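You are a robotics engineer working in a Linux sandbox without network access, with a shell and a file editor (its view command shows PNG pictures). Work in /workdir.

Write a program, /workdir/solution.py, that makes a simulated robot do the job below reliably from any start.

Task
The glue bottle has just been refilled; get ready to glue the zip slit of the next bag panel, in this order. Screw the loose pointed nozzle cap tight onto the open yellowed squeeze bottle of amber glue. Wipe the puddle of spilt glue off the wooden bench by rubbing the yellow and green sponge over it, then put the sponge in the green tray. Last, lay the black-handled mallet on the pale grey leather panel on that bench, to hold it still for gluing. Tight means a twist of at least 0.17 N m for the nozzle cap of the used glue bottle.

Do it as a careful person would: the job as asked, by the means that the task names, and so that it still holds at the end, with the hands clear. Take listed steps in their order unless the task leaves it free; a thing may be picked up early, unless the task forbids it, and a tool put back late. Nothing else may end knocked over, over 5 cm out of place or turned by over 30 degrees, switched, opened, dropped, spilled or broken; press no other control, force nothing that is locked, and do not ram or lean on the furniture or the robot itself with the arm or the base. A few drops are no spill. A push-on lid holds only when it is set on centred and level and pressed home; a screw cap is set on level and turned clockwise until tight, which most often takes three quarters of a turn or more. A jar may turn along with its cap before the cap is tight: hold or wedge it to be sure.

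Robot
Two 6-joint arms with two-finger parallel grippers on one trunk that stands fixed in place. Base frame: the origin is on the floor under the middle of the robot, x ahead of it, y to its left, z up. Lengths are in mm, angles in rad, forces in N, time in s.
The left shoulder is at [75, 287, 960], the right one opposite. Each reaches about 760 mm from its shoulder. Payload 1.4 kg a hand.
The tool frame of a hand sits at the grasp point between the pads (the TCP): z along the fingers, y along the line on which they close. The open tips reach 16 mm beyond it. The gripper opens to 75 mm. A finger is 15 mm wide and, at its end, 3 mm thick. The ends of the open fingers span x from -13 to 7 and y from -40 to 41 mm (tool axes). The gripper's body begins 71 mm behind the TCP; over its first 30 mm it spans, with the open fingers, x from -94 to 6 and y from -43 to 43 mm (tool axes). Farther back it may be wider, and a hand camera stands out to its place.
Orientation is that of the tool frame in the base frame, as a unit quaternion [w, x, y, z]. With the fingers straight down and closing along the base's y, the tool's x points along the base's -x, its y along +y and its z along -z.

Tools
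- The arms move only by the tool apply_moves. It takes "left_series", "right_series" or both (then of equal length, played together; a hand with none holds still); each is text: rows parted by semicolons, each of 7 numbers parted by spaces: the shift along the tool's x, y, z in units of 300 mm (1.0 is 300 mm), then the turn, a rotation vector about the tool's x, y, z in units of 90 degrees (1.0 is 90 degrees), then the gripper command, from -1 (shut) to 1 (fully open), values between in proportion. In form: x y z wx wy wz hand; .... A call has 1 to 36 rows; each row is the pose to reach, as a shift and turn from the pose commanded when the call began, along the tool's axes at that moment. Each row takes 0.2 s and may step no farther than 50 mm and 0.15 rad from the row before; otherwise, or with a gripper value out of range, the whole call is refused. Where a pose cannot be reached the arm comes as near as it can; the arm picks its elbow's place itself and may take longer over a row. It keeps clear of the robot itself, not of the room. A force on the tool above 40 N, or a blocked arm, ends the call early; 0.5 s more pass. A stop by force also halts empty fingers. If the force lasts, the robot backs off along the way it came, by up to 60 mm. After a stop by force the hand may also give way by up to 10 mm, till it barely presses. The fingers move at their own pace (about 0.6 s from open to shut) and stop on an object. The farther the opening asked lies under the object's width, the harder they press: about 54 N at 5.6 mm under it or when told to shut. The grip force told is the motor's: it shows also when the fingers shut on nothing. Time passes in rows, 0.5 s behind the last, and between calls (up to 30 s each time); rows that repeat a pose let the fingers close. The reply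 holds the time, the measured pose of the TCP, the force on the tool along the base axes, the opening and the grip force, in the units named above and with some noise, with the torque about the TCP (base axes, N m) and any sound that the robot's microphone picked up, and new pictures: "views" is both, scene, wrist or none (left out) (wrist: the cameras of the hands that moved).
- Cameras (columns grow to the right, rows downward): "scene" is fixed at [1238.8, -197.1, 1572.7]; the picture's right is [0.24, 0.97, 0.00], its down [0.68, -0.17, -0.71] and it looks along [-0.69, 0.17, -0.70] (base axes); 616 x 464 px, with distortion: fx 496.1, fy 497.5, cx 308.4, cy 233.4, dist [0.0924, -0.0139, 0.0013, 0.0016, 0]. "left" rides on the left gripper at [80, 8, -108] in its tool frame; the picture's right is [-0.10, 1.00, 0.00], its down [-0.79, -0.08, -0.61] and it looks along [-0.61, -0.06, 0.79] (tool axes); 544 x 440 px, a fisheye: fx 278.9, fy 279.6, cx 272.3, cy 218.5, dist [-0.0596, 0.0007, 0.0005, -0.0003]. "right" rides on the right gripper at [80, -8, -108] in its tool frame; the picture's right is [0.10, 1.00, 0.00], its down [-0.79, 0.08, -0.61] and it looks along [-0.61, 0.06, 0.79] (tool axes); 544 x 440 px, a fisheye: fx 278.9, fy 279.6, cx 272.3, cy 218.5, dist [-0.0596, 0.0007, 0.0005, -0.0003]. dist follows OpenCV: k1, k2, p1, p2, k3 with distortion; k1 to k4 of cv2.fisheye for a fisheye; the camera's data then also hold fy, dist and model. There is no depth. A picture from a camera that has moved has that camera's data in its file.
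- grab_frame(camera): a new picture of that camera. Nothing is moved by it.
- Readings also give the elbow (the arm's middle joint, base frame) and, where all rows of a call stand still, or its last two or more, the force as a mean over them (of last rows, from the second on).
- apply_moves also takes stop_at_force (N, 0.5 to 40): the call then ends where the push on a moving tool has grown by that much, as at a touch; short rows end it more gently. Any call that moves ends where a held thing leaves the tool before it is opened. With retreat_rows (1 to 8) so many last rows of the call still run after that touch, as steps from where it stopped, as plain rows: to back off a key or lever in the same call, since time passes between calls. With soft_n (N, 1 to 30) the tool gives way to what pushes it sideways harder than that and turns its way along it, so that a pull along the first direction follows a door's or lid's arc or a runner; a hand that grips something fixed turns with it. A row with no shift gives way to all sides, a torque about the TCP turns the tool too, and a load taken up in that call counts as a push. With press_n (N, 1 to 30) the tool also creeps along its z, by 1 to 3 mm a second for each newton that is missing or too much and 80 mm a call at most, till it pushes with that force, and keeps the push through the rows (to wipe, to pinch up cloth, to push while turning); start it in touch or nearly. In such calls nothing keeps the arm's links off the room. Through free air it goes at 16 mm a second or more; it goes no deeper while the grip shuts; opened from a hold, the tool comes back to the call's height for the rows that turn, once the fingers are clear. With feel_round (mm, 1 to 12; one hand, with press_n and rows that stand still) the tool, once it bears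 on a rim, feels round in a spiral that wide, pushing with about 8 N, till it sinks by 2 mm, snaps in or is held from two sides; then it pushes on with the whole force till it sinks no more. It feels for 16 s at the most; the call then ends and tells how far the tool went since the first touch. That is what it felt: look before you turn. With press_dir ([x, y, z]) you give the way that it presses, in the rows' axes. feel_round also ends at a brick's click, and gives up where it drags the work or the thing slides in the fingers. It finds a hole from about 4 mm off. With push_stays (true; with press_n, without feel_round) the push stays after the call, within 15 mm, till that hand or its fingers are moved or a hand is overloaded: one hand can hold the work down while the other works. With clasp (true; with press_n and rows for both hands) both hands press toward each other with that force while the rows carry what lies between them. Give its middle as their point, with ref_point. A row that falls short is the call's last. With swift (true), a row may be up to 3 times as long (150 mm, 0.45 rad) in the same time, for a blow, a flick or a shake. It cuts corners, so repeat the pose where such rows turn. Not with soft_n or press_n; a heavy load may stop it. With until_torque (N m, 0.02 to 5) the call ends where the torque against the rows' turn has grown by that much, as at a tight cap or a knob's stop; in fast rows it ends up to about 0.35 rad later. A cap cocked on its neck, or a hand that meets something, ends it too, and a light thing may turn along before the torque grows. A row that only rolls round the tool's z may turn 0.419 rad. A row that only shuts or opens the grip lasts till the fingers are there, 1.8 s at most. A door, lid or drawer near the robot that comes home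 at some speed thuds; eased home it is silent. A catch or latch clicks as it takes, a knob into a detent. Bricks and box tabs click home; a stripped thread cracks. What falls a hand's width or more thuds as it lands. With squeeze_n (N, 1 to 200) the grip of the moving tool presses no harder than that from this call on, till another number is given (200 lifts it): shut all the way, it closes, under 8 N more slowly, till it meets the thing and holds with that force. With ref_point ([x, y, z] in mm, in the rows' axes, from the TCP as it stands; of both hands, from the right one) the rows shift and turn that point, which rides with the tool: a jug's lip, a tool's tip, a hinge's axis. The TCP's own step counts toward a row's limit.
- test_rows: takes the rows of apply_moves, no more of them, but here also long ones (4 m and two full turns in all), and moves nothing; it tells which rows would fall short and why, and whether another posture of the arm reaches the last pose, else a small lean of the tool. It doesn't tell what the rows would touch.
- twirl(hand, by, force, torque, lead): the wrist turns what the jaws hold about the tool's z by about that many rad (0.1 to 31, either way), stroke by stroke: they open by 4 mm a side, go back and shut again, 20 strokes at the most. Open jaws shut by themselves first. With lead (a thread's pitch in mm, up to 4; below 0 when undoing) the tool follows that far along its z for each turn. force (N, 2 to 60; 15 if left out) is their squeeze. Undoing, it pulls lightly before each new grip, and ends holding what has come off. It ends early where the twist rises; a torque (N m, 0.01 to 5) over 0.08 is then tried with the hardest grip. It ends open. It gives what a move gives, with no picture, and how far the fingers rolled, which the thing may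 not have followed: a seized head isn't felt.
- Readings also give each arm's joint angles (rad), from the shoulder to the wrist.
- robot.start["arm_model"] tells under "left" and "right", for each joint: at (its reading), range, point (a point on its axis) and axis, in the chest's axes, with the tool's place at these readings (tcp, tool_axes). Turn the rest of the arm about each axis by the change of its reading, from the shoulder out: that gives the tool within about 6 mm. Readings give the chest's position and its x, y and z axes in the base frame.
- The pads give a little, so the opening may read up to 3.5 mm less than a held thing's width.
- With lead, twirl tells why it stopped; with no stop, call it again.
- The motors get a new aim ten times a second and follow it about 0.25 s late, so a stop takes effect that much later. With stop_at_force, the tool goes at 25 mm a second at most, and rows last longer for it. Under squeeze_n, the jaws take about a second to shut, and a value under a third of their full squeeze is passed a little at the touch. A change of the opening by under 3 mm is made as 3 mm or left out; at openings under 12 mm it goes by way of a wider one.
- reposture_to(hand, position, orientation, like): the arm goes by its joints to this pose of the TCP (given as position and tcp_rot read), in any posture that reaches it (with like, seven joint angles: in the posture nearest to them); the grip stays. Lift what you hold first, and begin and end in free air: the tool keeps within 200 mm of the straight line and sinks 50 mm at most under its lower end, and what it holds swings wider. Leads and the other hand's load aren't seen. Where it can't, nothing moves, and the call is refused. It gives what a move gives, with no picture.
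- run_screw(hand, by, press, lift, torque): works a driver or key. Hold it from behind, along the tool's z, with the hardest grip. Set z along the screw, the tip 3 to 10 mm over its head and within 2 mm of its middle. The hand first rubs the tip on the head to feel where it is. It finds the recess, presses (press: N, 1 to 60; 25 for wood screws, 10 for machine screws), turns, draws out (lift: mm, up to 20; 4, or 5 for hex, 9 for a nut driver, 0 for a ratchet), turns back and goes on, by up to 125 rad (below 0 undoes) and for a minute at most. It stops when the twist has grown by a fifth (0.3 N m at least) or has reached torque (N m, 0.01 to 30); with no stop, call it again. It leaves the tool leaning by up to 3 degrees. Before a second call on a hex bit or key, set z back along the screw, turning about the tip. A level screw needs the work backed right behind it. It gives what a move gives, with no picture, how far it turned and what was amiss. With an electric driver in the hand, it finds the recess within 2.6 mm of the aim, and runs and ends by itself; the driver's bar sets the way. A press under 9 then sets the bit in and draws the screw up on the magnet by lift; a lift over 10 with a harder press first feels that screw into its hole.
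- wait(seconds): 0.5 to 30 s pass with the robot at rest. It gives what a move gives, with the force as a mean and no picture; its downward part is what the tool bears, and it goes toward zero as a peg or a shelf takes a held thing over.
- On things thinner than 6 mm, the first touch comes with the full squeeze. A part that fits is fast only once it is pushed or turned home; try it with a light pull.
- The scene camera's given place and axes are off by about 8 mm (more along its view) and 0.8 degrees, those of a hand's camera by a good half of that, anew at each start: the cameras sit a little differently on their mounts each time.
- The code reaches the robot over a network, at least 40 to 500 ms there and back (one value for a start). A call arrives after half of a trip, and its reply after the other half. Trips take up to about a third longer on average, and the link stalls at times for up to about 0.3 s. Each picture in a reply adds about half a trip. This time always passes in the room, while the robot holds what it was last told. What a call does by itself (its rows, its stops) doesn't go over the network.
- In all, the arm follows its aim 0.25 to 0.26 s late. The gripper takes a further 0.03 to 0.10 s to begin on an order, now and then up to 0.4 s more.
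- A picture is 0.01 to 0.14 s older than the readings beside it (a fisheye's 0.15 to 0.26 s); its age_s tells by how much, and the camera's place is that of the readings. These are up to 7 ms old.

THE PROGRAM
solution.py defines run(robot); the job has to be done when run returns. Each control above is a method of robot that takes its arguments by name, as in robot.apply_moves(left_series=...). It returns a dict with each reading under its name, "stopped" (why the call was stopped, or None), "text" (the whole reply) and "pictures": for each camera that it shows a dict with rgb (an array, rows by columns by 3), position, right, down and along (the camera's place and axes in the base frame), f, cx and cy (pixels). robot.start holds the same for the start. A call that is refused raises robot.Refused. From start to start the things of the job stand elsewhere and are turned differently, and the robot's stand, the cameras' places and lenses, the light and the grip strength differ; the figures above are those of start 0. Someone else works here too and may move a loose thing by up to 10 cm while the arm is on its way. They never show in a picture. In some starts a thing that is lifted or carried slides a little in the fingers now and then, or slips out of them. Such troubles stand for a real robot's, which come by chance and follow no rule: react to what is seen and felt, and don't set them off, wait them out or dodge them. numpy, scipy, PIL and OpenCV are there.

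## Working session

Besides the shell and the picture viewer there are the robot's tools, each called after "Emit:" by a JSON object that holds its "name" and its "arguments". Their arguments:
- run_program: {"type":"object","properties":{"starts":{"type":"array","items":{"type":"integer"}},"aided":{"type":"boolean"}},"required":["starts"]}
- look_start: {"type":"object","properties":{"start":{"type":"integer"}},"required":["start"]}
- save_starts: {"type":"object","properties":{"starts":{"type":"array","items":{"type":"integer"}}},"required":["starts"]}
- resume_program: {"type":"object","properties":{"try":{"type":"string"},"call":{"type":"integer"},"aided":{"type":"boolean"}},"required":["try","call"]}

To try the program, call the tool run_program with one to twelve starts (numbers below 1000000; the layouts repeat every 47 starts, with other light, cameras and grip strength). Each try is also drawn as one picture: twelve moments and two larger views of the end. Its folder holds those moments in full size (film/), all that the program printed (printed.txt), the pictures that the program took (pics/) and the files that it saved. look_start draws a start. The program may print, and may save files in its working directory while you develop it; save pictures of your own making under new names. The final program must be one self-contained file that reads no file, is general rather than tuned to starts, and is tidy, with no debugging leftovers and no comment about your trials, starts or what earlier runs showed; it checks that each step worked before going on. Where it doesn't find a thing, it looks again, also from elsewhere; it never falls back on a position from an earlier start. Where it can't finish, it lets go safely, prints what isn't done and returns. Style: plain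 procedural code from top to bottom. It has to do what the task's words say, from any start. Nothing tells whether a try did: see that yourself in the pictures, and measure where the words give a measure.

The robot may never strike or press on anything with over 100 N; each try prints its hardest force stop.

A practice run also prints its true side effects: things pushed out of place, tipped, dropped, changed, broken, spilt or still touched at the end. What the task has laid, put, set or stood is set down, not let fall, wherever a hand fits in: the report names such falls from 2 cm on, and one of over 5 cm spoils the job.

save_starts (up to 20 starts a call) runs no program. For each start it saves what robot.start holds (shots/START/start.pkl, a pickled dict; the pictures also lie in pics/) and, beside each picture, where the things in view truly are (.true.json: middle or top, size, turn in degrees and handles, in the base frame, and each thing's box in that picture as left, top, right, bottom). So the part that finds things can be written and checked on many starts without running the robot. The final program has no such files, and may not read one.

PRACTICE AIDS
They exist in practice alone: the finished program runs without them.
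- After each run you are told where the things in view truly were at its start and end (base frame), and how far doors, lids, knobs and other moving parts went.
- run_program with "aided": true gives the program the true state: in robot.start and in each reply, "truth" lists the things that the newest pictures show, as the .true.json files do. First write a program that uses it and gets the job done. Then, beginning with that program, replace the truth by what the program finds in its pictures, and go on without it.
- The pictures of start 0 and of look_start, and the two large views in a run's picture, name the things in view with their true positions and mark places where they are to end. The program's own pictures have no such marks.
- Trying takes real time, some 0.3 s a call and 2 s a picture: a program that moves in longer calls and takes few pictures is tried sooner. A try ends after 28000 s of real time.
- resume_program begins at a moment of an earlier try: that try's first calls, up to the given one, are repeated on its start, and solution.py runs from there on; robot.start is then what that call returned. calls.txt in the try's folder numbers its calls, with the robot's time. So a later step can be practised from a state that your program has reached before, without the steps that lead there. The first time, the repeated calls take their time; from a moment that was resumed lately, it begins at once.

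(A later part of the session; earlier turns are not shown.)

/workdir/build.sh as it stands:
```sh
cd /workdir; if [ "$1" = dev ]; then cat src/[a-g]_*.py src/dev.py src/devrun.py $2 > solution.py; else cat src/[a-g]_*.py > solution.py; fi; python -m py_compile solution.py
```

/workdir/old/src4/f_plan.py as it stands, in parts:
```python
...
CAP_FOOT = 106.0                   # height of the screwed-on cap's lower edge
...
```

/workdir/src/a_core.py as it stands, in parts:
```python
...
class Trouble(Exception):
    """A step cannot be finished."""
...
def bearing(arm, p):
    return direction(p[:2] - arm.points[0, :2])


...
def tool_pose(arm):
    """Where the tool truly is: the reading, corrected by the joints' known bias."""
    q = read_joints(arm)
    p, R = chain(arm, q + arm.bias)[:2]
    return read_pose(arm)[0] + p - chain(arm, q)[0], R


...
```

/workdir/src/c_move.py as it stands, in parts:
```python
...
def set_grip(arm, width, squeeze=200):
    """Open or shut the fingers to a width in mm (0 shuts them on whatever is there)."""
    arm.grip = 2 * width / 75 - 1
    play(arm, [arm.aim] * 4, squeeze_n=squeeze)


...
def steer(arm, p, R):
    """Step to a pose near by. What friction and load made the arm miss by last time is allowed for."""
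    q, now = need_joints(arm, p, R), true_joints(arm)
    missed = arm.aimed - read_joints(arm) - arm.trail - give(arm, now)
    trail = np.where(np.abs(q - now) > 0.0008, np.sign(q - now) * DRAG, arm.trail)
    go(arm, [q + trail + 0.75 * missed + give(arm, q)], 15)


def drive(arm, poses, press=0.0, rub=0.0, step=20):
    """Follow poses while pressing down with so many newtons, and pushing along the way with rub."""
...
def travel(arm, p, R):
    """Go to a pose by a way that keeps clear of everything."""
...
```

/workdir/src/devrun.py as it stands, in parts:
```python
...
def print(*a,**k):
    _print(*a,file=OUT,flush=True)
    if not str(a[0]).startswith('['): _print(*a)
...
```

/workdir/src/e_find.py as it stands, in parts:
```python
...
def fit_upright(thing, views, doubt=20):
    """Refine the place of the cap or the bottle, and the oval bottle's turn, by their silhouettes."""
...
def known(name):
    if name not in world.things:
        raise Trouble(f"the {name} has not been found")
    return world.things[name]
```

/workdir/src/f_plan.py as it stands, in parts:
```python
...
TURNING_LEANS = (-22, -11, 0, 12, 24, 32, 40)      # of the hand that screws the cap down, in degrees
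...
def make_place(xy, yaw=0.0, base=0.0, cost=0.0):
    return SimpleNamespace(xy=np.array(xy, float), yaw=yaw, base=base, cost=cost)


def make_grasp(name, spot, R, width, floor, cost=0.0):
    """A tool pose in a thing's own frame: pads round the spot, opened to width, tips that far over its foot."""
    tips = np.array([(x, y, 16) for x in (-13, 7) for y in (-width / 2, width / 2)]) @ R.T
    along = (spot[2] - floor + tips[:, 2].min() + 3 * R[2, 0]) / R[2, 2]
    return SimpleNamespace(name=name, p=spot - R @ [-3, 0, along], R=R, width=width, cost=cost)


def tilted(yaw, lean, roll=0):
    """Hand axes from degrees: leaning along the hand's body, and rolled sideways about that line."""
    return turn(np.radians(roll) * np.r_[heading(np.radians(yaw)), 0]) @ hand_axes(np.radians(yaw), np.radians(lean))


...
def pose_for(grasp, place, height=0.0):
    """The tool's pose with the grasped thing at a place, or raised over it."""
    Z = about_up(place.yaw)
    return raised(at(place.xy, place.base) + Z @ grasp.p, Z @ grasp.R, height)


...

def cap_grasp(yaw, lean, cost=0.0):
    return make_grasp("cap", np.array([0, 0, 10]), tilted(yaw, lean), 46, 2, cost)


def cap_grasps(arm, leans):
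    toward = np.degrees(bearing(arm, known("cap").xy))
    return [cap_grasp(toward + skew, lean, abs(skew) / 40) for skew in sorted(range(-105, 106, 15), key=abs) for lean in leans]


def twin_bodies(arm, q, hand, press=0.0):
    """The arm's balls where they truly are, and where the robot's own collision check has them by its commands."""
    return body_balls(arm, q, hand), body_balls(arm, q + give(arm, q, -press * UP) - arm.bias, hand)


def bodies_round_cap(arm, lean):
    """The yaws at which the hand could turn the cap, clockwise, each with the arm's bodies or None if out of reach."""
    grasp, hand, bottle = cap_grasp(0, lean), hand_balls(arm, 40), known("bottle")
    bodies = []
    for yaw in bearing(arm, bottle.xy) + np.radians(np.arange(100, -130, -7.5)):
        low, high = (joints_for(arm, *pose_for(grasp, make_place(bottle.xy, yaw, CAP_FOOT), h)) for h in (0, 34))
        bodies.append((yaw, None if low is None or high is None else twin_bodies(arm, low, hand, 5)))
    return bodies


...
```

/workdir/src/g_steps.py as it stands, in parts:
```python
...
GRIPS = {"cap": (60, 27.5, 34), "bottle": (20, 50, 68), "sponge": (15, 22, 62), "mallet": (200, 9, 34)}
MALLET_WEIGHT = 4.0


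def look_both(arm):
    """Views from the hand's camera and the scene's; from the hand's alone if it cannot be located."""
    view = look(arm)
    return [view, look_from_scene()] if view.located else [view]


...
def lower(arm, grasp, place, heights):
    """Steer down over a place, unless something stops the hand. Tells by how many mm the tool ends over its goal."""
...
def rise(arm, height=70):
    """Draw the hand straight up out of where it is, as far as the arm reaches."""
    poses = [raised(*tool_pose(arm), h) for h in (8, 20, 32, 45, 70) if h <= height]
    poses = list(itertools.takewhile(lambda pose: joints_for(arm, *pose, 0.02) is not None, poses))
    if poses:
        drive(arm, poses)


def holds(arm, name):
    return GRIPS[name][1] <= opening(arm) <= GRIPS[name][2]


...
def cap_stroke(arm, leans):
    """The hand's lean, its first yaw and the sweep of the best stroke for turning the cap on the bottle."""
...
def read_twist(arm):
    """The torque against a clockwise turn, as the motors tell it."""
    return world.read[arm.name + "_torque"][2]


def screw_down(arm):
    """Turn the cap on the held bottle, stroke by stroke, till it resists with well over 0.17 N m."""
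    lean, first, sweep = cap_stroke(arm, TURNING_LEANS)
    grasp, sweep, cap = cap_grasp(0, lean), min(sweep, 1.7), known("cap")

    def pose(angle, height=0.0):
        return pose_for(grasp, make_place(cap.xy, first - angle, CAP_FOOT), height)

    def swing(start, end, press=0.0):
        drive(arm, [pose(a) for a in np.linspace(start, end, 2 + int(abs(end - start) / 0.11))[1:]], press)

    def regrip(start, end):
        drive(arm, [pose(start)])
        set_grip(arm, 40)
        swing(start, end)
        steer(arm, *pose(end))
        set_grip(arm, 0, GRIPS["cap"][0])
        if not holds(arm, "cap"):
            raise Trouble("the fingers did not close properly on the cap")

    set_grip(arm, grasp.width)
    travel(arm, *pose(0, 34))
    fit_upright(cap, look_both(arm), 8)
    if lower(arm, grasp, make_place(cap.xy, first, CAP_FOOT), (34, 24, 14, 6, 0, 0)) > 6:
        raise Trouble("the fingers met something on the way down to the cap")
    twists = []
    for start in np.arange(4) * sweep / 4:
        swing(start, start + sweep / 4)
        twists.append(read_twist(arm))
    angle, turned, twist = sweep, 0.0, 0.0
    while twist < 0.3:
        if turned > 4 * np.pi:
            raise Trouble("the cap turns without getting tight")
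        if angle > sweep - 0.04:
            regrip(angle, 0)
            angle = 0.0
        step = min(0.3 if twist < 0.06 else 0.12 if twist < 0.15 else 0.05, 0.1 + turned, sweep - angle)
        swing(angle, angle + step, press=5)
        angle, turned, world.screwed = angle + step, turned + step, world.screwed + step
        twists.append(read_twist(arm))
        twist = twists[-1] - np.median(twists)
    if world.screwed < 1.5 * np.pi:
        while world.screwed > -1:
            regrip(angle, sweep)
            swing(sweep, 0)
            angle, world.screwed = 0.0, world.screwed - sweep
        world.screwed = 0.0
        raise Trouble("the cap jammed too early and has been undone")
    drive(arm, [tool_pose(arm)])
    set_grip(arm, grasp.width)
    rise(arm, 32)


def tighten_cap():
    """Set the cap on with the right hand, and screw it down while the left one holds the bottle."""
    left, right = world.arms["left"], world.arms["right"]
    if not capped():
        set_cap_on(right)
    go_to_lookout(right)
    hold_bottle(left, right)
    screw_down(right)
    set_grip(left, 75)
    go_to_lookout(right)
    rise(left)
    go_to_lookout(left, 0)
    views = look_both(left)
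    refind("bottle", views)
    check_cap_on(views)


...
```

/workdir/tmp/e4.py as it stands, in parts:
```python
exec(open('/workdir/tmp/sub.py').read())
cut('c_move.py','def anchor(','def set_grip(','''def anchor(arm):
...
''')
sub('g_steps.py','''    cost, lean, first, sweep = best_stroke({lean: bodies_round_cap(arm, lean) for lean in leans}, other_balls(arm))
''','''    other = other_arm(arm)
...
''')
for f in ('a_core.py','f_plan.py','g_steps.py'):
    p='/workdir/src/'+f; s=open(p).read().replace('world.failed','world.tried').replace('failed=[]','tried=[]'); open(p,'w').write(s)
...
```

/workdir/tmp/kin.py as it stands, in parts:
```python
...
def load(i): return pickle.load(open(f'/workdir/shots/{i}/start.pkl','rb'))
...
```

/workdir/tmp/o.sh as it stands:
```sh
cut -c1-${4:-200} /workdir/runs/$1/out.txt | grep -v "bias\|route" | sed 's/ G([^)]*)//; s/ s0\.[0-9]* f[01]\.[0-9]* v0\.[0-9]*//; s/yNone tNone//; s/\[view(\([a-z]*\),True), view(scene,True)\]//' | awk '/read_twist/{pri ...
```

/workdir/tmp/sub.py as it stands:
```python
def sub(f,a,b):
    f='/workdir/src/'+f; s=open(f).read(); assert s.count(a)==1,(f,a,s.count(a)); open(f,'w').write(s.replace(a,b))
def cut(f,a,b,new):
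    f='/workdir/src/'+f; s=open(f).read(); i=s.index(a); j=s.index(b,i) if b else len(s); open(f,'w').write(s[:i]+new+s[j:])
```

```bash
cd /workdir && for r in 035_start314 035_start315; do sh tmp/o.sh $r 1 300 200 | sed -n '/sponge_in_tray/,$p' | grep -v "check_on\|^ [a-z]*P"; grep "route right" runs/$r/out.txt | tail -9; done; grep "shut_on right G(mallet" runs/03[3-5]*/out.txt | cut -c1-150; python - <<'E'
import pickle
for r,a in (('035_start314',264),('035_start315',229),('033_start356',291)):
  L=pickle.load(open('runs/%s/log.pkl'%r,'rb'))
  for i in range(a-4,a):
    c,k,o=L['calls'][i]
    print(i+1,o['time_s'],o['right_position'],o['right_opening'],o['right_gripper_force'],o['right_wrist_force'],o['right_torque'],o['stopped'])
  import numpy as np
  np.set_printoptions(precision=1,suppress=True)
  rows=np.array([[float(x) for x in s.split()] for s in k['right_series'].split(';')]); print(rows[:12]*[300,300,300,90,90,90,1])
E
```

```text
[247] sponge_in_tray  -> True  
[247] usable  -> [G(mallet p[-66.   2.  23.] z[ 0.72 -0.17 -0.67] c3.9),, G(mallet p[-74.   2.  23.] z[ 0.72 -0.17 -0.67] c4.5), G(mallet p[-63
[253] lower right P([ 750.1 -342.7] 350 b0) [55, 42] -> 44.35 tcp[ 671.5 -323.5   67.5] op37.1 F[-5.2, 1.1, 0.9]  
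[261] lower right P([ 749.9 -342.6] 350 b0) [30, 20, 10, 0] -> 0.45 tcp[ 686.  -329.5   23.6] op37.1 F[0.4, 0.3, 1.8]  
[262] shut_on right -> None tcp[ 685.4 -328.9   22.8] op13.3 F[-7.7, 0.1, 2.3]  
[263] check_hold right -> None tcp[ 651.4 -312.9   95.5] op13.3 F[7.3, -0.8, -3.8] 
[265] anchor right -> None adrift False 
the right arm stopped: stopped in row 4 (right hand): the held thing left the tool; the commanded pose is now the measured one; trying again
[284] cap_on_bottle  -> True None 
[284] take_stock  -> None bottleP([ 508.3 -169.4] 0 b0) true 
[] 5.7s
[284] usable  -> [G(mallet p[-66.   2.  23.] z[ 0.72 -0.17 -0.67] c3.9),, G(mallet p[-74.   2.  23.] z[ 0.72 -0.17 -0.67] c4.5), G(mallet p[-63
[290] lower right P([ 735.4 -345.1] 360 b0) [55, 42] -> 38.91 tcp[ 618.3 -300.    64.3] op46.4 F[-3.0, -0.4, 0.0]  
[298] lower right P([ 735.5 -345.2] 360 b0) [30, 20, 10, 0] -> -1.03 tcp[ 624.  -309.7   24.4] op46.4 F[-1.0, 0.2, 1.8]  
[299] shut_on right -> None tcp[ 624.1 -310.3   24.4] op30.2 F[3.0, 1.1, 2.4]  
[300] check_hold right -> None tcp[ 609.6 -281.    91. ] op30.2 F[-4.7, -2.2, -6.0] 
[301] check_hold right -> None tcp[543.4  15.1 109.9] op30.2 F[-0.8, -0.8, -0.9] 
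[309] lower right P([639.2 117.6] 73 b3) [50, 35, 20, 1] -> 2.70 tcp[574.4  22.2  29.9] op30.2 F[-0.8, -1.0, -2.9]  
[311] let_go right P([635.8 115.7] 73 b3) -> None tcp[571.7  19.3  25.4] op47.3 F[0.2, 1.9, -0.1] 
[316] lay_mallet  -> None overhang -19 P([634.4 119.7] 74 b3)P([639.9  86. ] 73 b0) 11.4s
Done: cap tight, spill wiped, sponge in the tray, mallet on the panel.
[316] cpu 55 pictures 56 time 537.6
[263] route right [599.  23.  96.] lift 0.22
[267] route right [ 400. -440.  235.] lift 0.00
[277] route right [ 400. -100.  235.] lift 0.00
[279] route right [ 520. -220.  235.] lift 0.00
[281] route right [ 400. -440.  235.] lift 0.00
[285] route right [ 615. -283.   95.] lift 0.07
[300] route right [546.  19.  97.] lift 0.07
[312] route right [ 520. -220.  235.] lift 0.07
[315] route right [ 400. -440.  235.] lift 0.00
[212] sponge_in_tray  -> True  
[212] usable  -> [G(mallet p[-61.   0.  19.] z[ 0.72  0.   -0.69] c2.4),, G(mallet p[-63.   2.  24.] z[ 0.57 -0.2  -0.79] c3.5), G(mallet p[-74.  
[218] lower right P([ 611.5 -324.8] 265 b0) [55, 42] -> 42.23 tcp[ 604.3 -312.8   66.3] op37.4 F[-2.4, -0.7, 1.3]  
[226] lower right P([ 611.4 -325. ] 265 b0) [30, 20, 10, 0] -> -1.50 tcp[ 611.1 -300.2   22.6] op37.4 F[-4.9, 0.1, -0.1]  
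[227] shut_on right -> None tcp[ 612.9 -300.5   22.8] op13.3 F[6.6, -0.7, -0.1]  
[228] check_hold right -> None tcp[ 597.8 -330.1   91.1] op13.3 F[1.6, 0.5, -5.2] 
[230] anchor right -> None adrift False 
the right arm stopped: stopped in row 8 (right hand): the held thing left the tool; the commanded pose is now the measured one; trying again
[249] cap_on_bottle  -> True None 
[249] take_stock  -> None bottleP([ 397.2 -100.2] 0 b0) true 
arr19 5.9s
[249] usable  -> [G(mallet p[-63.   2.  24.] z[ 0.57 -0.2  -0.79] c3.5),, G(mallet p[-109.   31.   20.] z[ 0.   -0.54 -0.84] c4.1), G(mallet p[-10
[255] lower right P([ 603.2 -290.9] 263 b0) [55, 42] -> 42.62 tcp[ 596.1 -277.5   66.7] op36.7 F[0.8, 0.0, 2.6]  
[263] lower right P([ 603.3 -291.1] 263 b0) [30, 20, 10, 0] -> -1.37 tcp[ 603.4 -267.1   22.7] op36.7 F[-2.2, -0.3, 0.4]  
[264] shut_on right -> None tcp[ 603.5 -267.2   22.5] op13.3 F[-4.7, 0.4, 0.2]  
[265] check_hold right -> None tcp[ 590.  -298.2   91.8] op13.3 F[0.2, -0.1, -5.3] 
[266] check_hold right -> None tcp[588.2 -22.5 104.6] op13.3 F[-5.5, -3.2, -3.6] 
[274] lower right P([605.7 -20. ] 242 b3) [50, 35, 20, 1] -> -0.40 tcp[615.4   1.9  25.2] op13.3 F[-8.3, -3.9, -2.5]  
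[276] let_go right P([605.8 -21.6] -118 b3) -> None tcp[615.    0.4  23.8] op37.1 F[-5.3, -2.0, -0.1] 
[281] lay_mallet  -> None overhang -16 P([605.3 -22.2] -117 b3)P([643.1   8.6] 70 b0) 11.4s
Done: cap tight, spill wiped, sponge in the tray, mallet on the panel.
[281] cpu 54 pictures 56 time 559.9
[228] route right [593. -18.  95.] lift 0.00
[232] route right [ 400. -440.  235.] lift 0.00
[242] route right [ 400. -100.  235.] lift 0.00
[244] route right [ 520. -220.  235.] lift 0.00
[246] route right [ 400. -440.  235.] lift 0.00
[250] route right [ 590. -294.   94.] lift 0.00
[265] route right [593. -19.  96.] lift 0.00
[277] route right [ 520. -220.  235.] lift 0.00
[280] route right [ 400. -440.  235.] lift 0.00
runs/033_start297/out.txt:[216] shut_on right G(mallet p[-109.   31.   20.] z[ 0.   -0.54 -0.84] c4.1) -> None tcp[ 649.6 -405.2   18.5] op30.4 F[0.6,
runs/033_start329/out.txt:[245] shut_on right G(mallet p[-107.   38.   24.] z[-0.17 -0.72 -0.67] c8.5) -> None tcp[ 728.9 -397.2   24.6] op30.2 F[3.4,
runs/033_start343/out.txt:[238] shut_on right G(mallet p[-109.   32.   19.] z[ 0.   -0.72 -0.69] c4.5) -> None tcp[ 663.3 -328.8   20.3] op30.4 F[-0.4
runs/033_start356/out.txt:[267] shut_on right G(mallet p[-109.  -30.   20.] z[ 0.    0.47 -0.88] c1.9) -> None tcp[ 623.5 -407.1   19.3] op30.7 F[1.0,
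runs/033_start356/out.txt:[289] shut_on right G(mallet p[-111.   34.   25.] z[ 0.2  -0.54 -0.81] c5.8) -> None tcp[ 538.7 -465.6   25.2] op30.1 F[0.1,
runs/033_start356/out.txt:[326] shut_on right G(mallet p[-51.   0.  20.] z[ 0.44  0.   -0.9 ] c1.0) -> None tcp[ 609.9 -436.4   21.1] op13.4 F[6.3, -0
runs/033_start356/out.txt:[347] shut_on right G(mallet p[-109.   32.   19.] z[ 0.   -0.72 -0.69] c4.9) -> None tcp[ 514.2 -448.4   19.1] op30.4 F[-4.5
runs/033_start367/out.txt:[241] shut_on right G(mallet p[-24.  -2.  24.] z[-0.57  0.2  -0.79] c5.5) -> None tcp[ 661.1 -309.1   24. ] op13.2 F[-7.9, -
runs/033_start375/out.txt:[258] shut_on right G(mallet p[-109.   31.   20.] z[ 0.   -0.64 -0.77] c4.4) -> None tcp[ 626.8 -434.4   18.3] op30.4 F[-3.4
runs/034_start298/out.txt:[236] shut_on right G(mallet p[-59.   0.  20.] z[ 0.47  0.   -0.88] c1.3) -> None tcp[ 492.7 -459.9   19.9] op13.4 F[-5.2, 1
runs/034_start299/out.txt:[288] shut_on right G(mallet p[-60.   0.  20.] z[ 0.66  0.   -0.75] c1.4) -> None tcp[ 592.4 -267.3   19.9] op13.3 F[-4.8, 0
runs/034_start300/out.txt:[226] shut_on right G(mallet p[-109.   31.   20.] z[ 0.   -0.64 -0.77] c4.3) -> None tcp[ 604.9 -366.4   20.6] op30.4 F[-2.1
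runs/034_start301/out.txt:[229] shut_on right G(mallet p[-59.   0.  20.] z[ 0.47  0.   -0.88] c0.9) -> None tcp[ 601.5 -393.2   20.1] op13.7 F[-4.5, 0
runs/034_start305/out.txt:[252] shut_on right G(mallet p[-109.  -30.   20.] z[ 0.    0.47 -0.88] c1.9) -> None tcp[ 596.  -219.3   21.7] op30.7 F[-7.4
runs/034_start305/out.txt:[274] shut_on right G(mallet p[-66.   2.  23.] z[ 0.72 -0.17 -0.67] c4.0) -> None tcp[ 603.2 -263.    23.5] op13.2 F[0.2, 1.
runs/034_start306/out.txt:[309] shut_on right G(mallet p[-59.   0.  20.] z[ 0.47  0.   -0.88] c0.9) -> None tcp[ 554.8 -455.3   19.3] op13.6 F[6.3, -1
runs/035_start307/out.txt:[231] shut_on right G(mallet p[-111.   34.   25.] z[ 0.2  -0.54 -0.81] c5.8) -> None tcp[ 661.1 -352.5   27.4] op30.2 F[4.1,
runs/035_start308/out.txt:[228] shut_on right G(mallet p[-49.   0.  20.] z[ 0.21  0.   -0.98] c0.5) -> None tcp[ 541.4 -339.4   19.4] op13.6 F[-2.4, 0
runs/035_start308/out.txt:[249] shut_on right G(mallet p[-64.   2.  24.] z[ 0.66 -0.18 -0.73] c4.0) -> None tcp[ 522.3 -371.1   22.8] op13.2 F[3.7, 0.
runs/035_start312/out.txt:[328] shut_on right G(mallet p[-60.   0.  20.] z[ 0.57  0.   -0.82] c1.3) -> None tcp[ 543.3 -437.7   19.2] op13.5 F[6.1, 0.
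runs/035_start313/out.txt:[222] shut_on right G(mallet p[-24.  -2.  24.] z[-0.57  0.2  -0.79] c6.5) -> None tcp[ 629.6 -295.2   26.2] op12.9 F[-2.4, 0
runs/035_start314/out.txt:[262] shut_on right G(mallet p[-66.   2.  23.] z[ 0.72 -0.17 -0.67] c3.9) -> None tcp[ 685.4 -328.9   22.8] op13.3 F[-7.7, 0
runs/035_start314/out.txt:[299] shut_on right G(mallet p[-111.   34.   25.] z[ 0.2  -0.54 -0.81] c5.8) -> None tcp[ 624.1 -310.3   24.4] op30.2 F[3.0,
runs/035_start315/out.txt:[227] shut_on right G(mallet p[-24.  -2.  24.] z[-0.57  0.2  -0.79] c6.2) -> None tcp[ 612.9 -300.5   22.8] op13.3 F[6.6, -0
runs/035_start315/out.txt:[264] shut_on right G(mallet p[-24.  -2.  24.] z[-0.57  0.2  -0.79] c6.2) -> None tcp[ 603.5 -267.2   22.5] op13.3 F[-4.7, 0
261 425.9 [676.9, -351.2, 778.1] 37.1 0.1 [0.4, 0.3, 1.8] [0.01, 0.03, 0.01] None
262 427.5 [676.3, -350.6, 777.3] 13.3 49.9 [-7.7, 0.1, 2.3] [-0.08, -0.13, -0.01] None
263 430.1 [643.2, -333.8, 850.5] 13.3 49.8 [7.3, -0.8, -3.8] [-0.02, 0.02, 0.06] None
264 432.0 [660.0, -334.1, 1004.3] 0.0 36.7 [-1.2, -0.8, 0.0] [0.02, -0.04, -0.02] stopped in row 4 (right hand): the held thing left the tool; the commanded pose is now the measured one
[[ -34.3   -8.2  -22.8   -0.8   -3.8    1.2   -1. ]
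 [ -66.9  -19.1  -49.4   -0.8   -7.9    2.8   -1. ]
 [ -97.2  -30.8  -78.2   -0.7  -12.     4.4   -1. ]
 [ -97.2  -30.8  -78.2   -0.7  -12.     4.4   -1. ]
 [ -97.2  -30.8  -78.2   -0.7  -12.     4.4   -1. ]
 [ -99.8  -15.   -81.4   -3.4  -12.4    1.6   -1. ]
 [-102.1    0.7  -85.    -6.1  -12.9   -1.3   -1. ]
 [-104.1   16.5  -89.    -8.8  -13.4   -4.2   -1. ]
 [-105.8   32.2  -93.5  -11.4  -14.    -7.    -1. ]
 [-107.3   47.8  -98.3  -14.1  -14.7   -9.9   -1. ]
 [-108.5   63.4 -103.6  -16.7  -15.4  -12.7   -1. ]
 [-109.4   79.  -109.3  -19.3  -16.3  -15.6   -1. ]]
226 438.0 [616.2, -290.4, 779.5] 37.4 0.1 [-4.9, 0.1, -0.1] [-0.01, 0.0, 0.04] None
227 439.8 [618.1, -290.7, 779.7] 13.3 56.0 [6.6, -0.7, -0.1] [0.01, 0.09, 0.04] None
228 442.2 [603.3, -321.0, 848.5] 13.3 56.0 [1.6, 0.5, -5.2] [-0.25, 0.01, -0.05] None
229 444.6 [624.8, -223.4, 854.5] 0.0 40.6 [1.9, -0.6, -1.0] [0.04, 0.03, 0.07] stopped in row 8 (right hand): the held thing left the tool; the commanded pose is now the measured one
[[  -4.3    3.3   13.4   -0.7    2.     1.3   -1. ]
 [ -14.4    1.    21.3   -0.5    2.7    2.    -1. ]
 [ -24.8   -1.    29.1   -0.3    3.4    2.7   -1. ]
 [ -35.5   -2.9   36.9   -0.     4.1    3.4   -1. ]
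 [ -46.5   -4.5   44.6    0.4    4.7    4.2   -1. ]
 [ -57.8   -5.8   52.2    0.8    5.2    4.9   -1. ]
 [ -69.4   -6.9   59.7    1.3    5.7    5.7   -1. ]
 [ -81.4   -7.7   67.1    1.9    6.1    6.4   -1. ]
 [ -93.6   -8.2   74.5    2.5    6.5    7.2   -1. ]
 [-106.1   -8.4   81.7    3.2    6.7    8.    -1. ]
 [-118.9   -8.3   88.9    3.9    6.9    8.9   -1. ]
 [-132.    -7.8   95.9    4.7    7.1    9.7   -1. ]]
288 492.1 [529.2, -471.1, 781.3] 46.7 0.1 [-2.7, 0.4, 1.0] [0.0, -0.02, 0.01] None
289 493.8 [529.7, -471.3, 781.3] 30.1 58.8 [0.1, 1.1, 0.8] [-0.05, 0.1, -0.03] None
290 496.1 [531.1, -441.6, 849.1] 30.1 59.0 [1.5, -0.1, -6.0] [0.09, 0.08, 0.02] None
291 497.9 [549.1, -446.3, 967.4] 0.0 45.1 [0.2, 0.6, 0.0] [0.03, 0.03, -0.01] stopped in row 4 (right hand): the held thing left the tool; the commanded pose is now the measured one
[[ -13.6    8.5  -21.5   -2.2    1.4    1.2   -1. ]
 [ -30.8   21.3  -50.9   -5.6    2.6    3.7   -1. ]
 [ -49.1   31.7  -80.6   -9.1    3.9    6.3   -1. ]
 [ -49.1   31.7  -80.6   -9.1    3.9    6.3   -1. ]
 [ -49.1   31.7  -80.6   -9.1    3.9    6.3   -1. ]
 [ -34.3   32.5  -89.8  -10.7    5.4    3.    -1. ]
 [ -19.8   32.8  -99.3  -12.5    6.9   -0.3   -1. ]
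 [  -5.3   32.6 -109.1  -14.3    8.3   -3.6   -1. ]
 [   8.9   31.9 -119.   -16.1    9.7   -6.9   -1. ]
 [  23.    30.6 -129.3  -18.    11.1  -10.3   -1. ]
 [  36.9   28.9 -139.7  -20.    12.3  -13.6   -1. ]
 [  50.6   26.7 -150.3  -22.    13.5  -17.    -1. ]]
```

```bash
cd /workdir && cat > solution.py <<'E'
def run(robot):
    for k in range(8):
        o=robot.grab_frame(camera='right')
        o=robot.wait(seconds=1.5)
        print(o['time_s'],o['right_position'],o['right_opening'],o['right_wrist_force'],o['right_torque'],o['stopped'])
E
```

```text
(no output)
```

Emit:
{"name": "resume_program", "arguments": {"try": "035_start315", "call": 228}}

```text
start 315: the program ran to its end; ended at 465 s after 16 calls; force stops 0; side effects: mallet is still touched; picture: runs/037_start315/film.png
truly, at the start (base frame, mm): used glue bottle middle [395.0, -95.0, 819.0], turned 97.0 degrees; sponge middle [490.0, 174.0, 776.0]; tray for finished tags top [520.0, 402.0, 763.0], turned 29.0 degrees; two-faced mallet middle [615.0, -320.0, 772.0], turned -5.0 degrees; top panel of the left pile middle [650.0, 14.0, 763.0], its own corners [[611.0, 128.0, 764.0], [549.0, -53.0, 762.0], [674.0, -96.0, 763.0], [736.0, 86.0, 762.0]], 100% lying open; nozzle cap of the used glue bottle middle [440.0, -310.0, 793.0], turned -90.0 degrees
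truly, at the end (base frame, mm): used glue bottle middle [396.0, -98.0, 819.0], turned 98.0 degrees; sponge middle [518.0, 401.0, 780.0]; tray for finished tags top [520.0, 402.0, 763.0], turned 29.0 degrees; two-faced mallet middle [601.0, -348.0, 844.0], turned -4.0 degrees; top panel of the left pile middle [650.0, 14.0, 763.0], its own corners [[611.0, 128.0, 764.0], [549.0, -53.0, 762.0], [674.0, -96.0, 763.0], [736.0, 86.0, 762.0]], 100% lying open; tray for finished tags middle [520.0, 402.0, 772.0], turned 29.0 degrees; nozzle cap of the used glue bottle middle [396.0, -98.0, 898.0], turned -130.0 degrees; blunt bone folder middle [770.0, -579.0, 763.0], turned -78.0 degrees; pencil middle [730.0, 410.0, 764.0], turned -80.0 degrees; glue brush middle [485.0, -726.0, 765.0], turned -87.0 degrees
truly, parts that move: drying fan speed dial turns from 0 (shut) to 120 (open) degrees: 0 at the start, 0 to 0 on the way, 0 at the end
445.2 [603.5, -321.1, 849.1] 13.3 [0.9, -0.3, -4.8] [-0.16, 0.01, -0.04] None
448.1 [603.7, -321.1, 849.4] 13.3 [2.7, 0.3, -4.9] [-0.2, -0.01, -0.04] None
450.9 [603.8, -321.2, 849.7] 13.3 [1.9, 0.3, -5.1] [-0.19, 0.0, -0.06] None
453.8 [603.9, -321.2, 850.2] 13.3 [0.9, 0.3, -5.7] [-0.18, -0.02, -0.04] None
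456.6 [604.0, -321.3, 850.5] 13.3 [1.0, 0.1, -5.0] [-0.17, -0.02, -0.02] None
459.4 [604.2, -321.5, 850.9] 13.3 [1.4, 0.2, -4.5] [-0.17, -0.04, -0.04] None
462.3 [604.3, -321.5, 851.2] 13.3 [2.0, -0.4, -5.1] [-0.19, -0.05, -0.05] None
465.3 [604.1, -321.6, 851.4] 13.3 [-0.6, 0.5, -4.9] [-0.19, -0.01, -0.02] None
```

```bash
cd /workdir && cat > tmp/ed.py <<'E'
exec(open('/workdir/tmp/sub.py').read())
cut('f_plan.py','def cap_grasp(','def twin_bodies','''def cap_grasps(arm, leans):
    toward = np.degrees(bearing(arm, known("cap").xy))
    return [make_grasp("cap", np.array([0, 0, 10]), tilted(toward + skew, lean), 46, 2, abs(skew) / 40)
            for skew in sorted(range(-105, 106, 15), key=abs) for lean in leans]


def turning_grasp(lean):
    """A grasp on the screwed-on cap, high enough that the fingertips do not wedge on the bottle's shoulder."""
    return make_grasp("cap", np.array([0, 0, 10]), tilted(0, lean), 46, 5.5 - abs(lean) / 20)


''')
sub('f_plan.py','cap_grasp(0, lean), hand_balls','turning_grasp(lean), hand_balls')
cut('g_steps.py','def screw_down(arm):','def tighten_cap','''def screw_down(arm):
    """Turn the cap on the held bottle, stroke by stroke, till it resists with TIGHT in two grips running."""
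    lean, first, sweep = cap_stroke(arm, TURNING_LEANS)
    grasp, sweep, cap = turning_grasp(lean), min(sweep, 1.7), known("cap")

    def pose(angle, height=0.0):
        return pose_for(grasp, make_place(cap.xy, first - angle, CAP_FOOT), height)

    def swing(start, end, press=0.0):
        drive(arm, [pose(a) for a in np.linspace(start, end, 2 + int(abs(end - start) / 0.11))[1:]], press)

    def regrip(start, end):
        drive(arm, [pose(start)])
        set_grip(arm, 40)
        swing(start, end)
        steer(arm, *pose(end))
        if abs(tool_pose(arm)[0][2] - pose(end)[0][2]) > 2.5:
            steer(arm, *pose(end))
        set_grip(arm, 0, GRIPS["cap"][0])
        if not holds(arm, "cap"):
            raise Trouble("the fingers did not close properly on the cap")

    set_grip(arm, grasp.width)
    travel(arm, *pose(0, 34))
    fit_upright(cap, look_both(arm), 8)
    if lower(arm, grasp, make_place(cap.xy, first, CAP_FOOT), (34, 24, 14, 6, 0, 0)) > 6:
        raise Trouble("the fingers met something on the way down to the cap")
    twists = []
    for start in np.arange(4) * sweep / 4:          # an empty stroke shows the wrist's own friction
        swing(start, start + sweep / 4)
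        twists.append(read_twist(arm))
    angle, turned, firm_grips = sweep, 0.0, 0
    while firm_grips < 2:
        if turned > 4 * np.pi:
            raise Trouble("the cap turns without getting tight")
        regrip(angle, 0)
        angle, firm = 0.0, False
        while angle < sweep - 0.04 and not firm:
            lately = max(twists[-3:]) - np.median(twists)
            step = min(0.3 if lately < 0.07 else 0.12 if lately < 0.15 else 0.05, 0.1 + turned, sweep - angle)
            swing(angle, angle + step, press=5)
            angle, turned, world.screwed = angle + step, turned + step, world.screwed + step
            twists.append(read_twist(arm))
            firm = twists[-1] - np.percentile(twists, 40) > TIGHT
        firm_grips = firm_grips + 1 if firm else 0
    if world.screwed < 2 * np.pi:
        while world.screwed > -1:
            regrip(angle, sweep)
            swing(sweep, 0)
            angle, world.screwed = 0.0, world.screwed - sweep
        world.screwed = 0.0
        raise Trouble("the cap jammed too early and has been undone")
    drive(arm, [tool_pose(arm)])
    set_grip(arm, grasp.width)
    rise(arm, 32)


''')
sub('g_steps.py','''MALLET_WEIGHT = 4.0
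''','''MALLET_WEIGHT = 4.0
TIGHT = 0.28                       # N m beyond the wrist's friction; well over the 0.17 asked for, as readings are noisy
''')
E
python tmp/ed.py; sh build.sh dev
```

```text
(no output)
```

Emit:
{"name": "run_program", "arguments": {"starts": [316,317,318,319,321,322]}}

```text
start 316: the program ran to its end; ended at 554 s after 317 calls; force stops 0; side effects: none; picture: runs/038_start316/film.png
truly, at the start (base frame, mm): used glue bottle middle [508.0, -232.0, 819.0], turned -155.0 degrees; sponge middle [469.0, 155.0, 776.0]; tray for finished tags top [556.0, 328.0, 763.0], turned -179.0 degrees; two-faced mallet middle [762.0, -366.0, 772.0], turned 97.0 degrees; top panel of the left pile middle [650.0, 14.0, 763.0], its own corners [[611.0, 128.0, 764.0], [549.0, -53.0, 762.0], [674.0, -96.0, 763.0], [736.0, 86.0, 762.0]], 100% lying open; nozzle cap of the used glue bottle middle [440.0, -310.0, 793.0], turned -90.0 degrees; glue brush middle [485.0, -726.0, 765.0], turned -87.0 degrees; lid of the glue pot middle [510.0, -800.0, 818.0], turned -90.0 degrees
truly, at the end (base frame, mm): used glue bottle middle [504.0, -232.0, 819.0], turned -159.0 degrees; sponge middle [552.0, 327.0, 780.0]; tray for finished tags top [556.0, 328.0, 763.0], turned -179.0 degrees; two-faced mallet middle [643.0, 39.0, 773.0], turned 161.0 degrees; top panel of the left pile middle [651.0, 14.0, 761.0], its own corners [[610.0, 128.0, 761.0], [550.0, -54.0, 761.0], [676.0, -96.0, 761.0], [736.0, 87.0, 761.0]], 100% lying open; nozzle cap of the used glue bottle middle [504.0, -232.0, 898.0], turned -148.0 degrees; tray for finished tags middle [556.0, 328.0, 772.0], turned -179.0 degrees; glue brush middle [485.0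, -726.0, 765.0], turned -87.0 degrees; lid of the glue pot middle [510.0, -800.0, 818.0], turned -90.0 degrees; pencil middle [730.0, 410.0, 764.0], turned -80.0 degrees; glue pot middle [510.0, -800.0, 791.0], turned -90.0 degrees; nozzle cap of the new glue bottle middle [650.0, -800.0, 898.0], turned -70.0 degrees
truly, parts that move: drying fan speed dial turns from 0 (shut) to 120 (open) degrees: 0 at the start, 0 to 0 on the way, 0 at the end
the right arm stopped: stopped in row 9 (right hand): the held thing left the tool; the commanded pose is now the measured one; trying again
Done: cap tight, spill wiped, sponge in the tray, mallet on the panel.

start 317: the program ran to its end; ended at 507 s after 260 calls; force stops 0; side effects: none; picture: runs/038_start317/film.png
truly, at the start (base frame, mm): used glue bottle middle [368.0, -116.0, 819.0], turned 71.0 degrees; sponge middle [509.0, 192.0, 776.0]; tray for finished tags top [533.0, 398.0, 763.0], turned -48.0 degrees; two-faced mallet middle [593.0, -279.0, 772.0], turned -168.0 degrees; top panel of the left pile middle [600.0, 14.0, 763.0], its own corners [[561.0, 129.0, 764.0], [499.0, -53.0, 762.0], [624.0, -96.0, 763.0], [686.0, 86.0, 762.0]], 100% lying open; nozzle cap of the used glue bottle middle [390.0, -310.0, 793.0], turned -90.0 degrees; tray for finished tags middle [533.0, 398.0, 772.0], turned -48.0 degrees
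truly, at the end (base frame, mm): used glue bottle middle [372.0, -116.0, 819.0], turned 72.0 degrees; sponge middle [532.0, 398.0, 780.0]; tray for finished tags top [533.0, 398.0, 763.0], turned -48.0 degrees; two-faced mallet middle [562.0, -16.0, 773.0], turned -27.0 degrees; top panel of the left pile middle [601.0, 14.0, 761.0], its own corners [[561.0, 129.0, 762.0], [499.0, -53.0, 761.0], [624.0, -95.0, 761.0], [687.0, 86.0, 761.0]], 100% lying open; tray for finished tags middle [533.0, 398.0, 772.0], turned -48.0 degrees; nozzle cap of the used glue bottle middle [372.0, -116.0, 898.0], turned -133.0 degrees; glue brush middle [435.0, -726.0, 765.0], turned -87.0 degrees; pencil middle [680.0, 410.0, 764.0], turned -80.0 degrees; blunt bone folder middle [720.0, -579.0, 763.0], turned -78.0 degrees; lid of the glue pot middle [460.0, -800.0, 818.0], turned -90.0 degrees; nozzle cap of the new glue bottle middle [600.0, -800.0, 898.0], turned -70.0 degrees; crepe rubber block middle [640.0, -720.0, 769.0], turned -70.0 degrees; glue pot middle [460.0, -800.0, 791.0], turned -90.0 degrees; rubber stamp middle [770.0, 410.0, 799.0], turned -85.0 degrees; pad of work tickets middle [730.0, 235.0, 763.0], turned -84.0 degrees
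truly, parts that move: drying fan speed dial turns from 0 (shut) to 120 (open) degrees: 0 at the start, 0 to 0 on the way, 0 at the end; drying fan vanes turns from 0 (shut) to 180 (open) degrees: 0 at the start, 0 to 0 on the way, 0 at the end
Done: cap tight, spill wiped, sponge in the tray, mallet on the panel.

start 318: the program ran to its end; ended at 629 s after 321 calls; force stops 0; side effects: none; picture: runs/038_start318/film.png
truly, at the start (base frame, mm): used glue bottle middle [352.0, -87.0, 819.0], turned -24.0 degrees; sponge middle [335.0, 219.0, 776.0]; tray for finished tags top [528.0, 428.0, 763.0], turned 35.0 degrees; two-faced mallet middle [566.0, -254.0, 772.0], turned 94.0 degrees; top panel of the left pile middle [600.0, 64.0, 763.0], its own corners [[561.0, 179.0, 764.0], [499.0, -3.0, 762.0], [624.0, -46.0, 763.0], [686.0, 136.0, 762.0]], 100% lying open; nozzle cap of the used glue bottle middle [390.0, -260.0, 793.0], turned -90.0 degrees; tray for finished tags middle [528.0, 428.0, 772.0], turned 35.0 degrees
truly, at the end (base frame, mm): used glue bottle middle [346.0, -93.0, 819.0], turned -33.0 degrees; sponge middle [339.0, 232.0, 792.0]; tray for finished tags top [528.0, 428.0, 763.0], turned 35.0 degrees; two-faced mallet middle [566.0, -254.0, 772.0], turned 94.0 degrees; top panel of the left pile middle [600.0, 64.0, 763.0], its own corners [[561.0, 179.0, 764.0], [499.0, -3.0, 762.0], [624.0, -46.0, 763.0], [686.0, 136.0, 762.0]], 100% lying open; tray for finished tags middle [528.0, 428.0, 772.0], turned 35.0 degrees; glue brush middle [435.0, -676.0, 765.0], turned -87.0 degrees; nozzle cap of the used glue bottle middle [346.0, -93.0, 898.0], turned -148.0 degrees; lid of the glue pot middle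 [460.0, -750.0, 818.0], turned -90.0 degrees; blunt bone folder middle [720.0, -529.0, 763.0], turned -78.0 degrees; nozzle cap of the new glue bottle middle [600.0, -750.0, 898.0], turned -70.0 degrees; pencil middle [680.0, 460.0, 764.0], turned -80.0 degrees; glue pot middle [460.0, -750.0, 791.0], turned -90.0 degrees; crepe rubber block middle [640.0, -670.0, 769.0], turned -70.0 degrees; new glue bottle middle [600.0, -750.0, 819.0], turned -70.0 degrees; pad of work tickets middle [730.0, 285.0, 763.0], turned -84.0 degrees
the sponge has slipped in the fingers; trying again
the sponge is not where it was; trying again
the sponge is not where it was; trying again
the sponge is not where it was; trying again
the sponge is not where it was; giving up
Stopped because the sponge is not where it was. Not done: putting the sponge in the tray, laying the mallet on the panel.

start 319: the program ran to its end; ended at 764 s after 449 calls; force stops 0; side effects: none; picture: runs/038_start319/film.png
truly, at the start (base frame, mm): used glue bottle middle [489.0, -105.0, 819.0], turned -179.0 degrees; sponge middle [421.0, 145.0, 776.0]; tray for finished tags top [470.0, 381.0, 763.0], turned 100.0 degrees; two-faced mallet middle [533.0, -339.0, 772.0], turned -4.0 degrees; top panel of the left pile middle [650.0, 14.0, 763.0], its own corners [[611.0, 128.0, 764.0], [549.0, -53.0, 762.0], [674.0, -96.0, 763.0], [736.0, 86.0, 762.0]], 100% lying open; nozzle cap of the used glue bottle middle [440.0, -310.0, 793.0], turned -90.0 degrees; tray for finished tags middle [470.0, 381.0, 772.0], turned 100.0 degrees
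truly, at the end (base frame, mm): used glue bottle middle [485.0, -108.0, 819.0], turned 172.0 degrees; sponge middle [424.0, 144.0, 776.0]; tray for finished tags top [470.0, 381.0, 763.0], turned 100.0 degrees; two-faced mallet middle [533.0, -339.0, 772.0], turned -4.0 degrees; top panel of the left pile middle [650.0, 14.0, 763.0], its own corners [[611.0, 128.0, 764.0], [549.0, -53.0, 762.0], [674.0, -96.0, 763.0], [736.0, 86.0, 762.0]], 100% lying open; tray for finished tags middle [470.0, 381.0, 772.0], turned 100.0 degrees; nozzle cap of the used glue bottle middle [485.0, -108.0, 898.0], turned -168.0 degrees; glue brush middle [485.0, -726.0, 765.0], turned -87.0 degrees; pencil middle [730.0, 410.0, 764.0], turned -80.0 degrees; lid of the glue pot middle [510.0, -800.0, 818.0], turned -90.0 degrees; glue pot middle [510.0, -800.0, 791.0], turned -90.0 degrees; nozzle cap of the new glue bottle middle [650.0, -800.0, 898.0], turned -70.0 degrees
some glue is still on the bench; trying again
some glue is still on the bench; trying again
some glue is still on the bench; trying again
some glue is still on the bench; trying again
some glue is still on the bench; giving up
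Stopped because some glue is still on the bench. Not done: wiping up the glue, putting the sponge in the tray, laying the mallet on the panel.

start 321: the program ran to its end; ended at 446 s after 243 calls; force stops 0; side effects: none; picture: runs/038_start321/film.png
truly, at the start (base frame, mm): used glue bottle middle [346.0, -126.0, 819.0], turned -153.0 degrees; sponge middle [424.0, 113.0, 776.0]; tray for finished tags top [399.0, 329.0, 763.0], turned 70.0 degrees; two-faced mallet middle [567.0, -279.0, 772.0], turned -62.0 degrees; top panel of the left pile middle [600.0, 14.0, 763.0], its own corners [[561.0, 129.0, 764.0], [499.0, -53.0, 762.0], [624.0, -96.0, 763.0], [686.0, 86.0, 762.0]], 100% lying open; nozzle cap of the used glue bottle middle [390.0, -310.0, 793.0], turned -90.0 degrees; tray for finished tags middle [399.0, 329.0, 772.0], turned 70.0 degrees
truly, at the end (base frame, mm): used glue bottle middle [344.0, -129.0, 819.0], turned -162.0 degrees; sponge middle [400.0, 329.0, 780.0]; tray for finished tags top [399.0, 329.0, 763.0], turned 70.0 degrees; two-faced mallet middle [553.0, -8.0, 773.0], turned -34.0 degrees; top panel of the left pile middle [603.0, 17.0, 761.0], its own corners [[566.0, 132.0, 762.0], [501.0, -48.0, 761.0], [625.0, -93.0, 761.0], [691.0, 87.0, 761.0]], 100% lying open; tray for finished tags middle [399.0, 329.0, 772.0], turned 70.0 degrees; nozzle cap of the used glue bottle middle [344.0, -129.0, 898.0], turned -142.0 degrees; glue brush middle [435.0, -726.0, 765.0], turned -87.0 degrees; pencil middle [680.0, 410.0, 764.0], turned -80.0 degrees; lid of the glue pot middle [460.0, -800.0, 818.0], turned -90.0 degrees; glue pot middle [460.0, -800.0, 791.0], turned -90.0 degrees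; blunt bone folder middle [720.0, -579.0, 763.0], turned -78.0 degrees; nozzle cap of the new glue bottle middle [600.0, -800.0, 898.0], turned -70.0 degrees; crepe rubber block middle [640.0, -720.0, 769.0], turned -70.0 degrees; pad of work tickets middle [730.0, 235.0, 763.0], turned -84.0 degrees; rubber stamp middle [770.0, 410.0, 799.0], turned -85.0 degrees
Done: cap tight, spill wiped, sponge in the tray, mallet on the panel.

start 322: the program ran to its end; ended at 448 s after 262 calls; force stops 0; side effects: none; picture: runs/038_start322/film.png
truly, at the start (base frame, mm): used glue bottle middle [501.0, -171.0, 819.0], turned 24.0 degrees; sponge middle [486.0, 111.0, 776.0]; tray for finished tags top [606.0, 340.0, 763.0], turned 177.0 degrees; two-faced mallet middle [731.0, -274.0, 772.0], turned 61.0 degrees; top panel of the left pile middle [700.0, 14.0, 763.0], its own corners [[661.0, 128.0, 764.0], [599.0, -53.0, 762.0], [724.0, -96.0, 763.0], [786.0, 86.0, 762.0]], 100% lying open; nozzle cap of the used glue bottle middle [490.0, -310.0, 793.0], turned -90.0 degrees; glue brush middle [535.0, -726.0, 765.0], turned -87.0 degrees
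truly, at the end (base frame, mm): used glue bottle middle [500.0, -170.0, 819.0], turned 23.0 degrees; sponge middle [602.0, 338.0, 780.0]; tray for finished tags top [606.0, 340.0, 763.0], turned 177.0 degrees; two-faced mallet middle [685.0, 40.0, 773.0], turned 161.0 degrees; top panel of the left pile middle [702.0, 13.0, 761.0], its own corners [[664.0, 128.0, 761.0], [600.0, -53.0, 761.0], [725.0, -97.0, 761.0], [789.0, 84.0, 761.0]], 100% lying open; nozzle cap of the used glue bottle middle [500.0, -170.0, 898.0], turned -153.0 degrees; tray for finished tags middle [606.0, 340.0, 772.0], turned 177.0 degrees; glue brush middle [535.0, -726.0, 765.0], turned -87.0 degrees; lid of the glue pot middle [560.0, -800.0, 818.0], turned -90.0 degrees; glue pot middle [560.0, -800.0, 791.0], turned -90.0 degrees
truly, parts that move: drying fan speed dial turns from 0 (shut) to 120 (open) degrees: 0 at the start, 0 to 0 on the way, 0 at the end
Done: cap tight, spill wiped, sponge in the tray, mallet on the panel.
```

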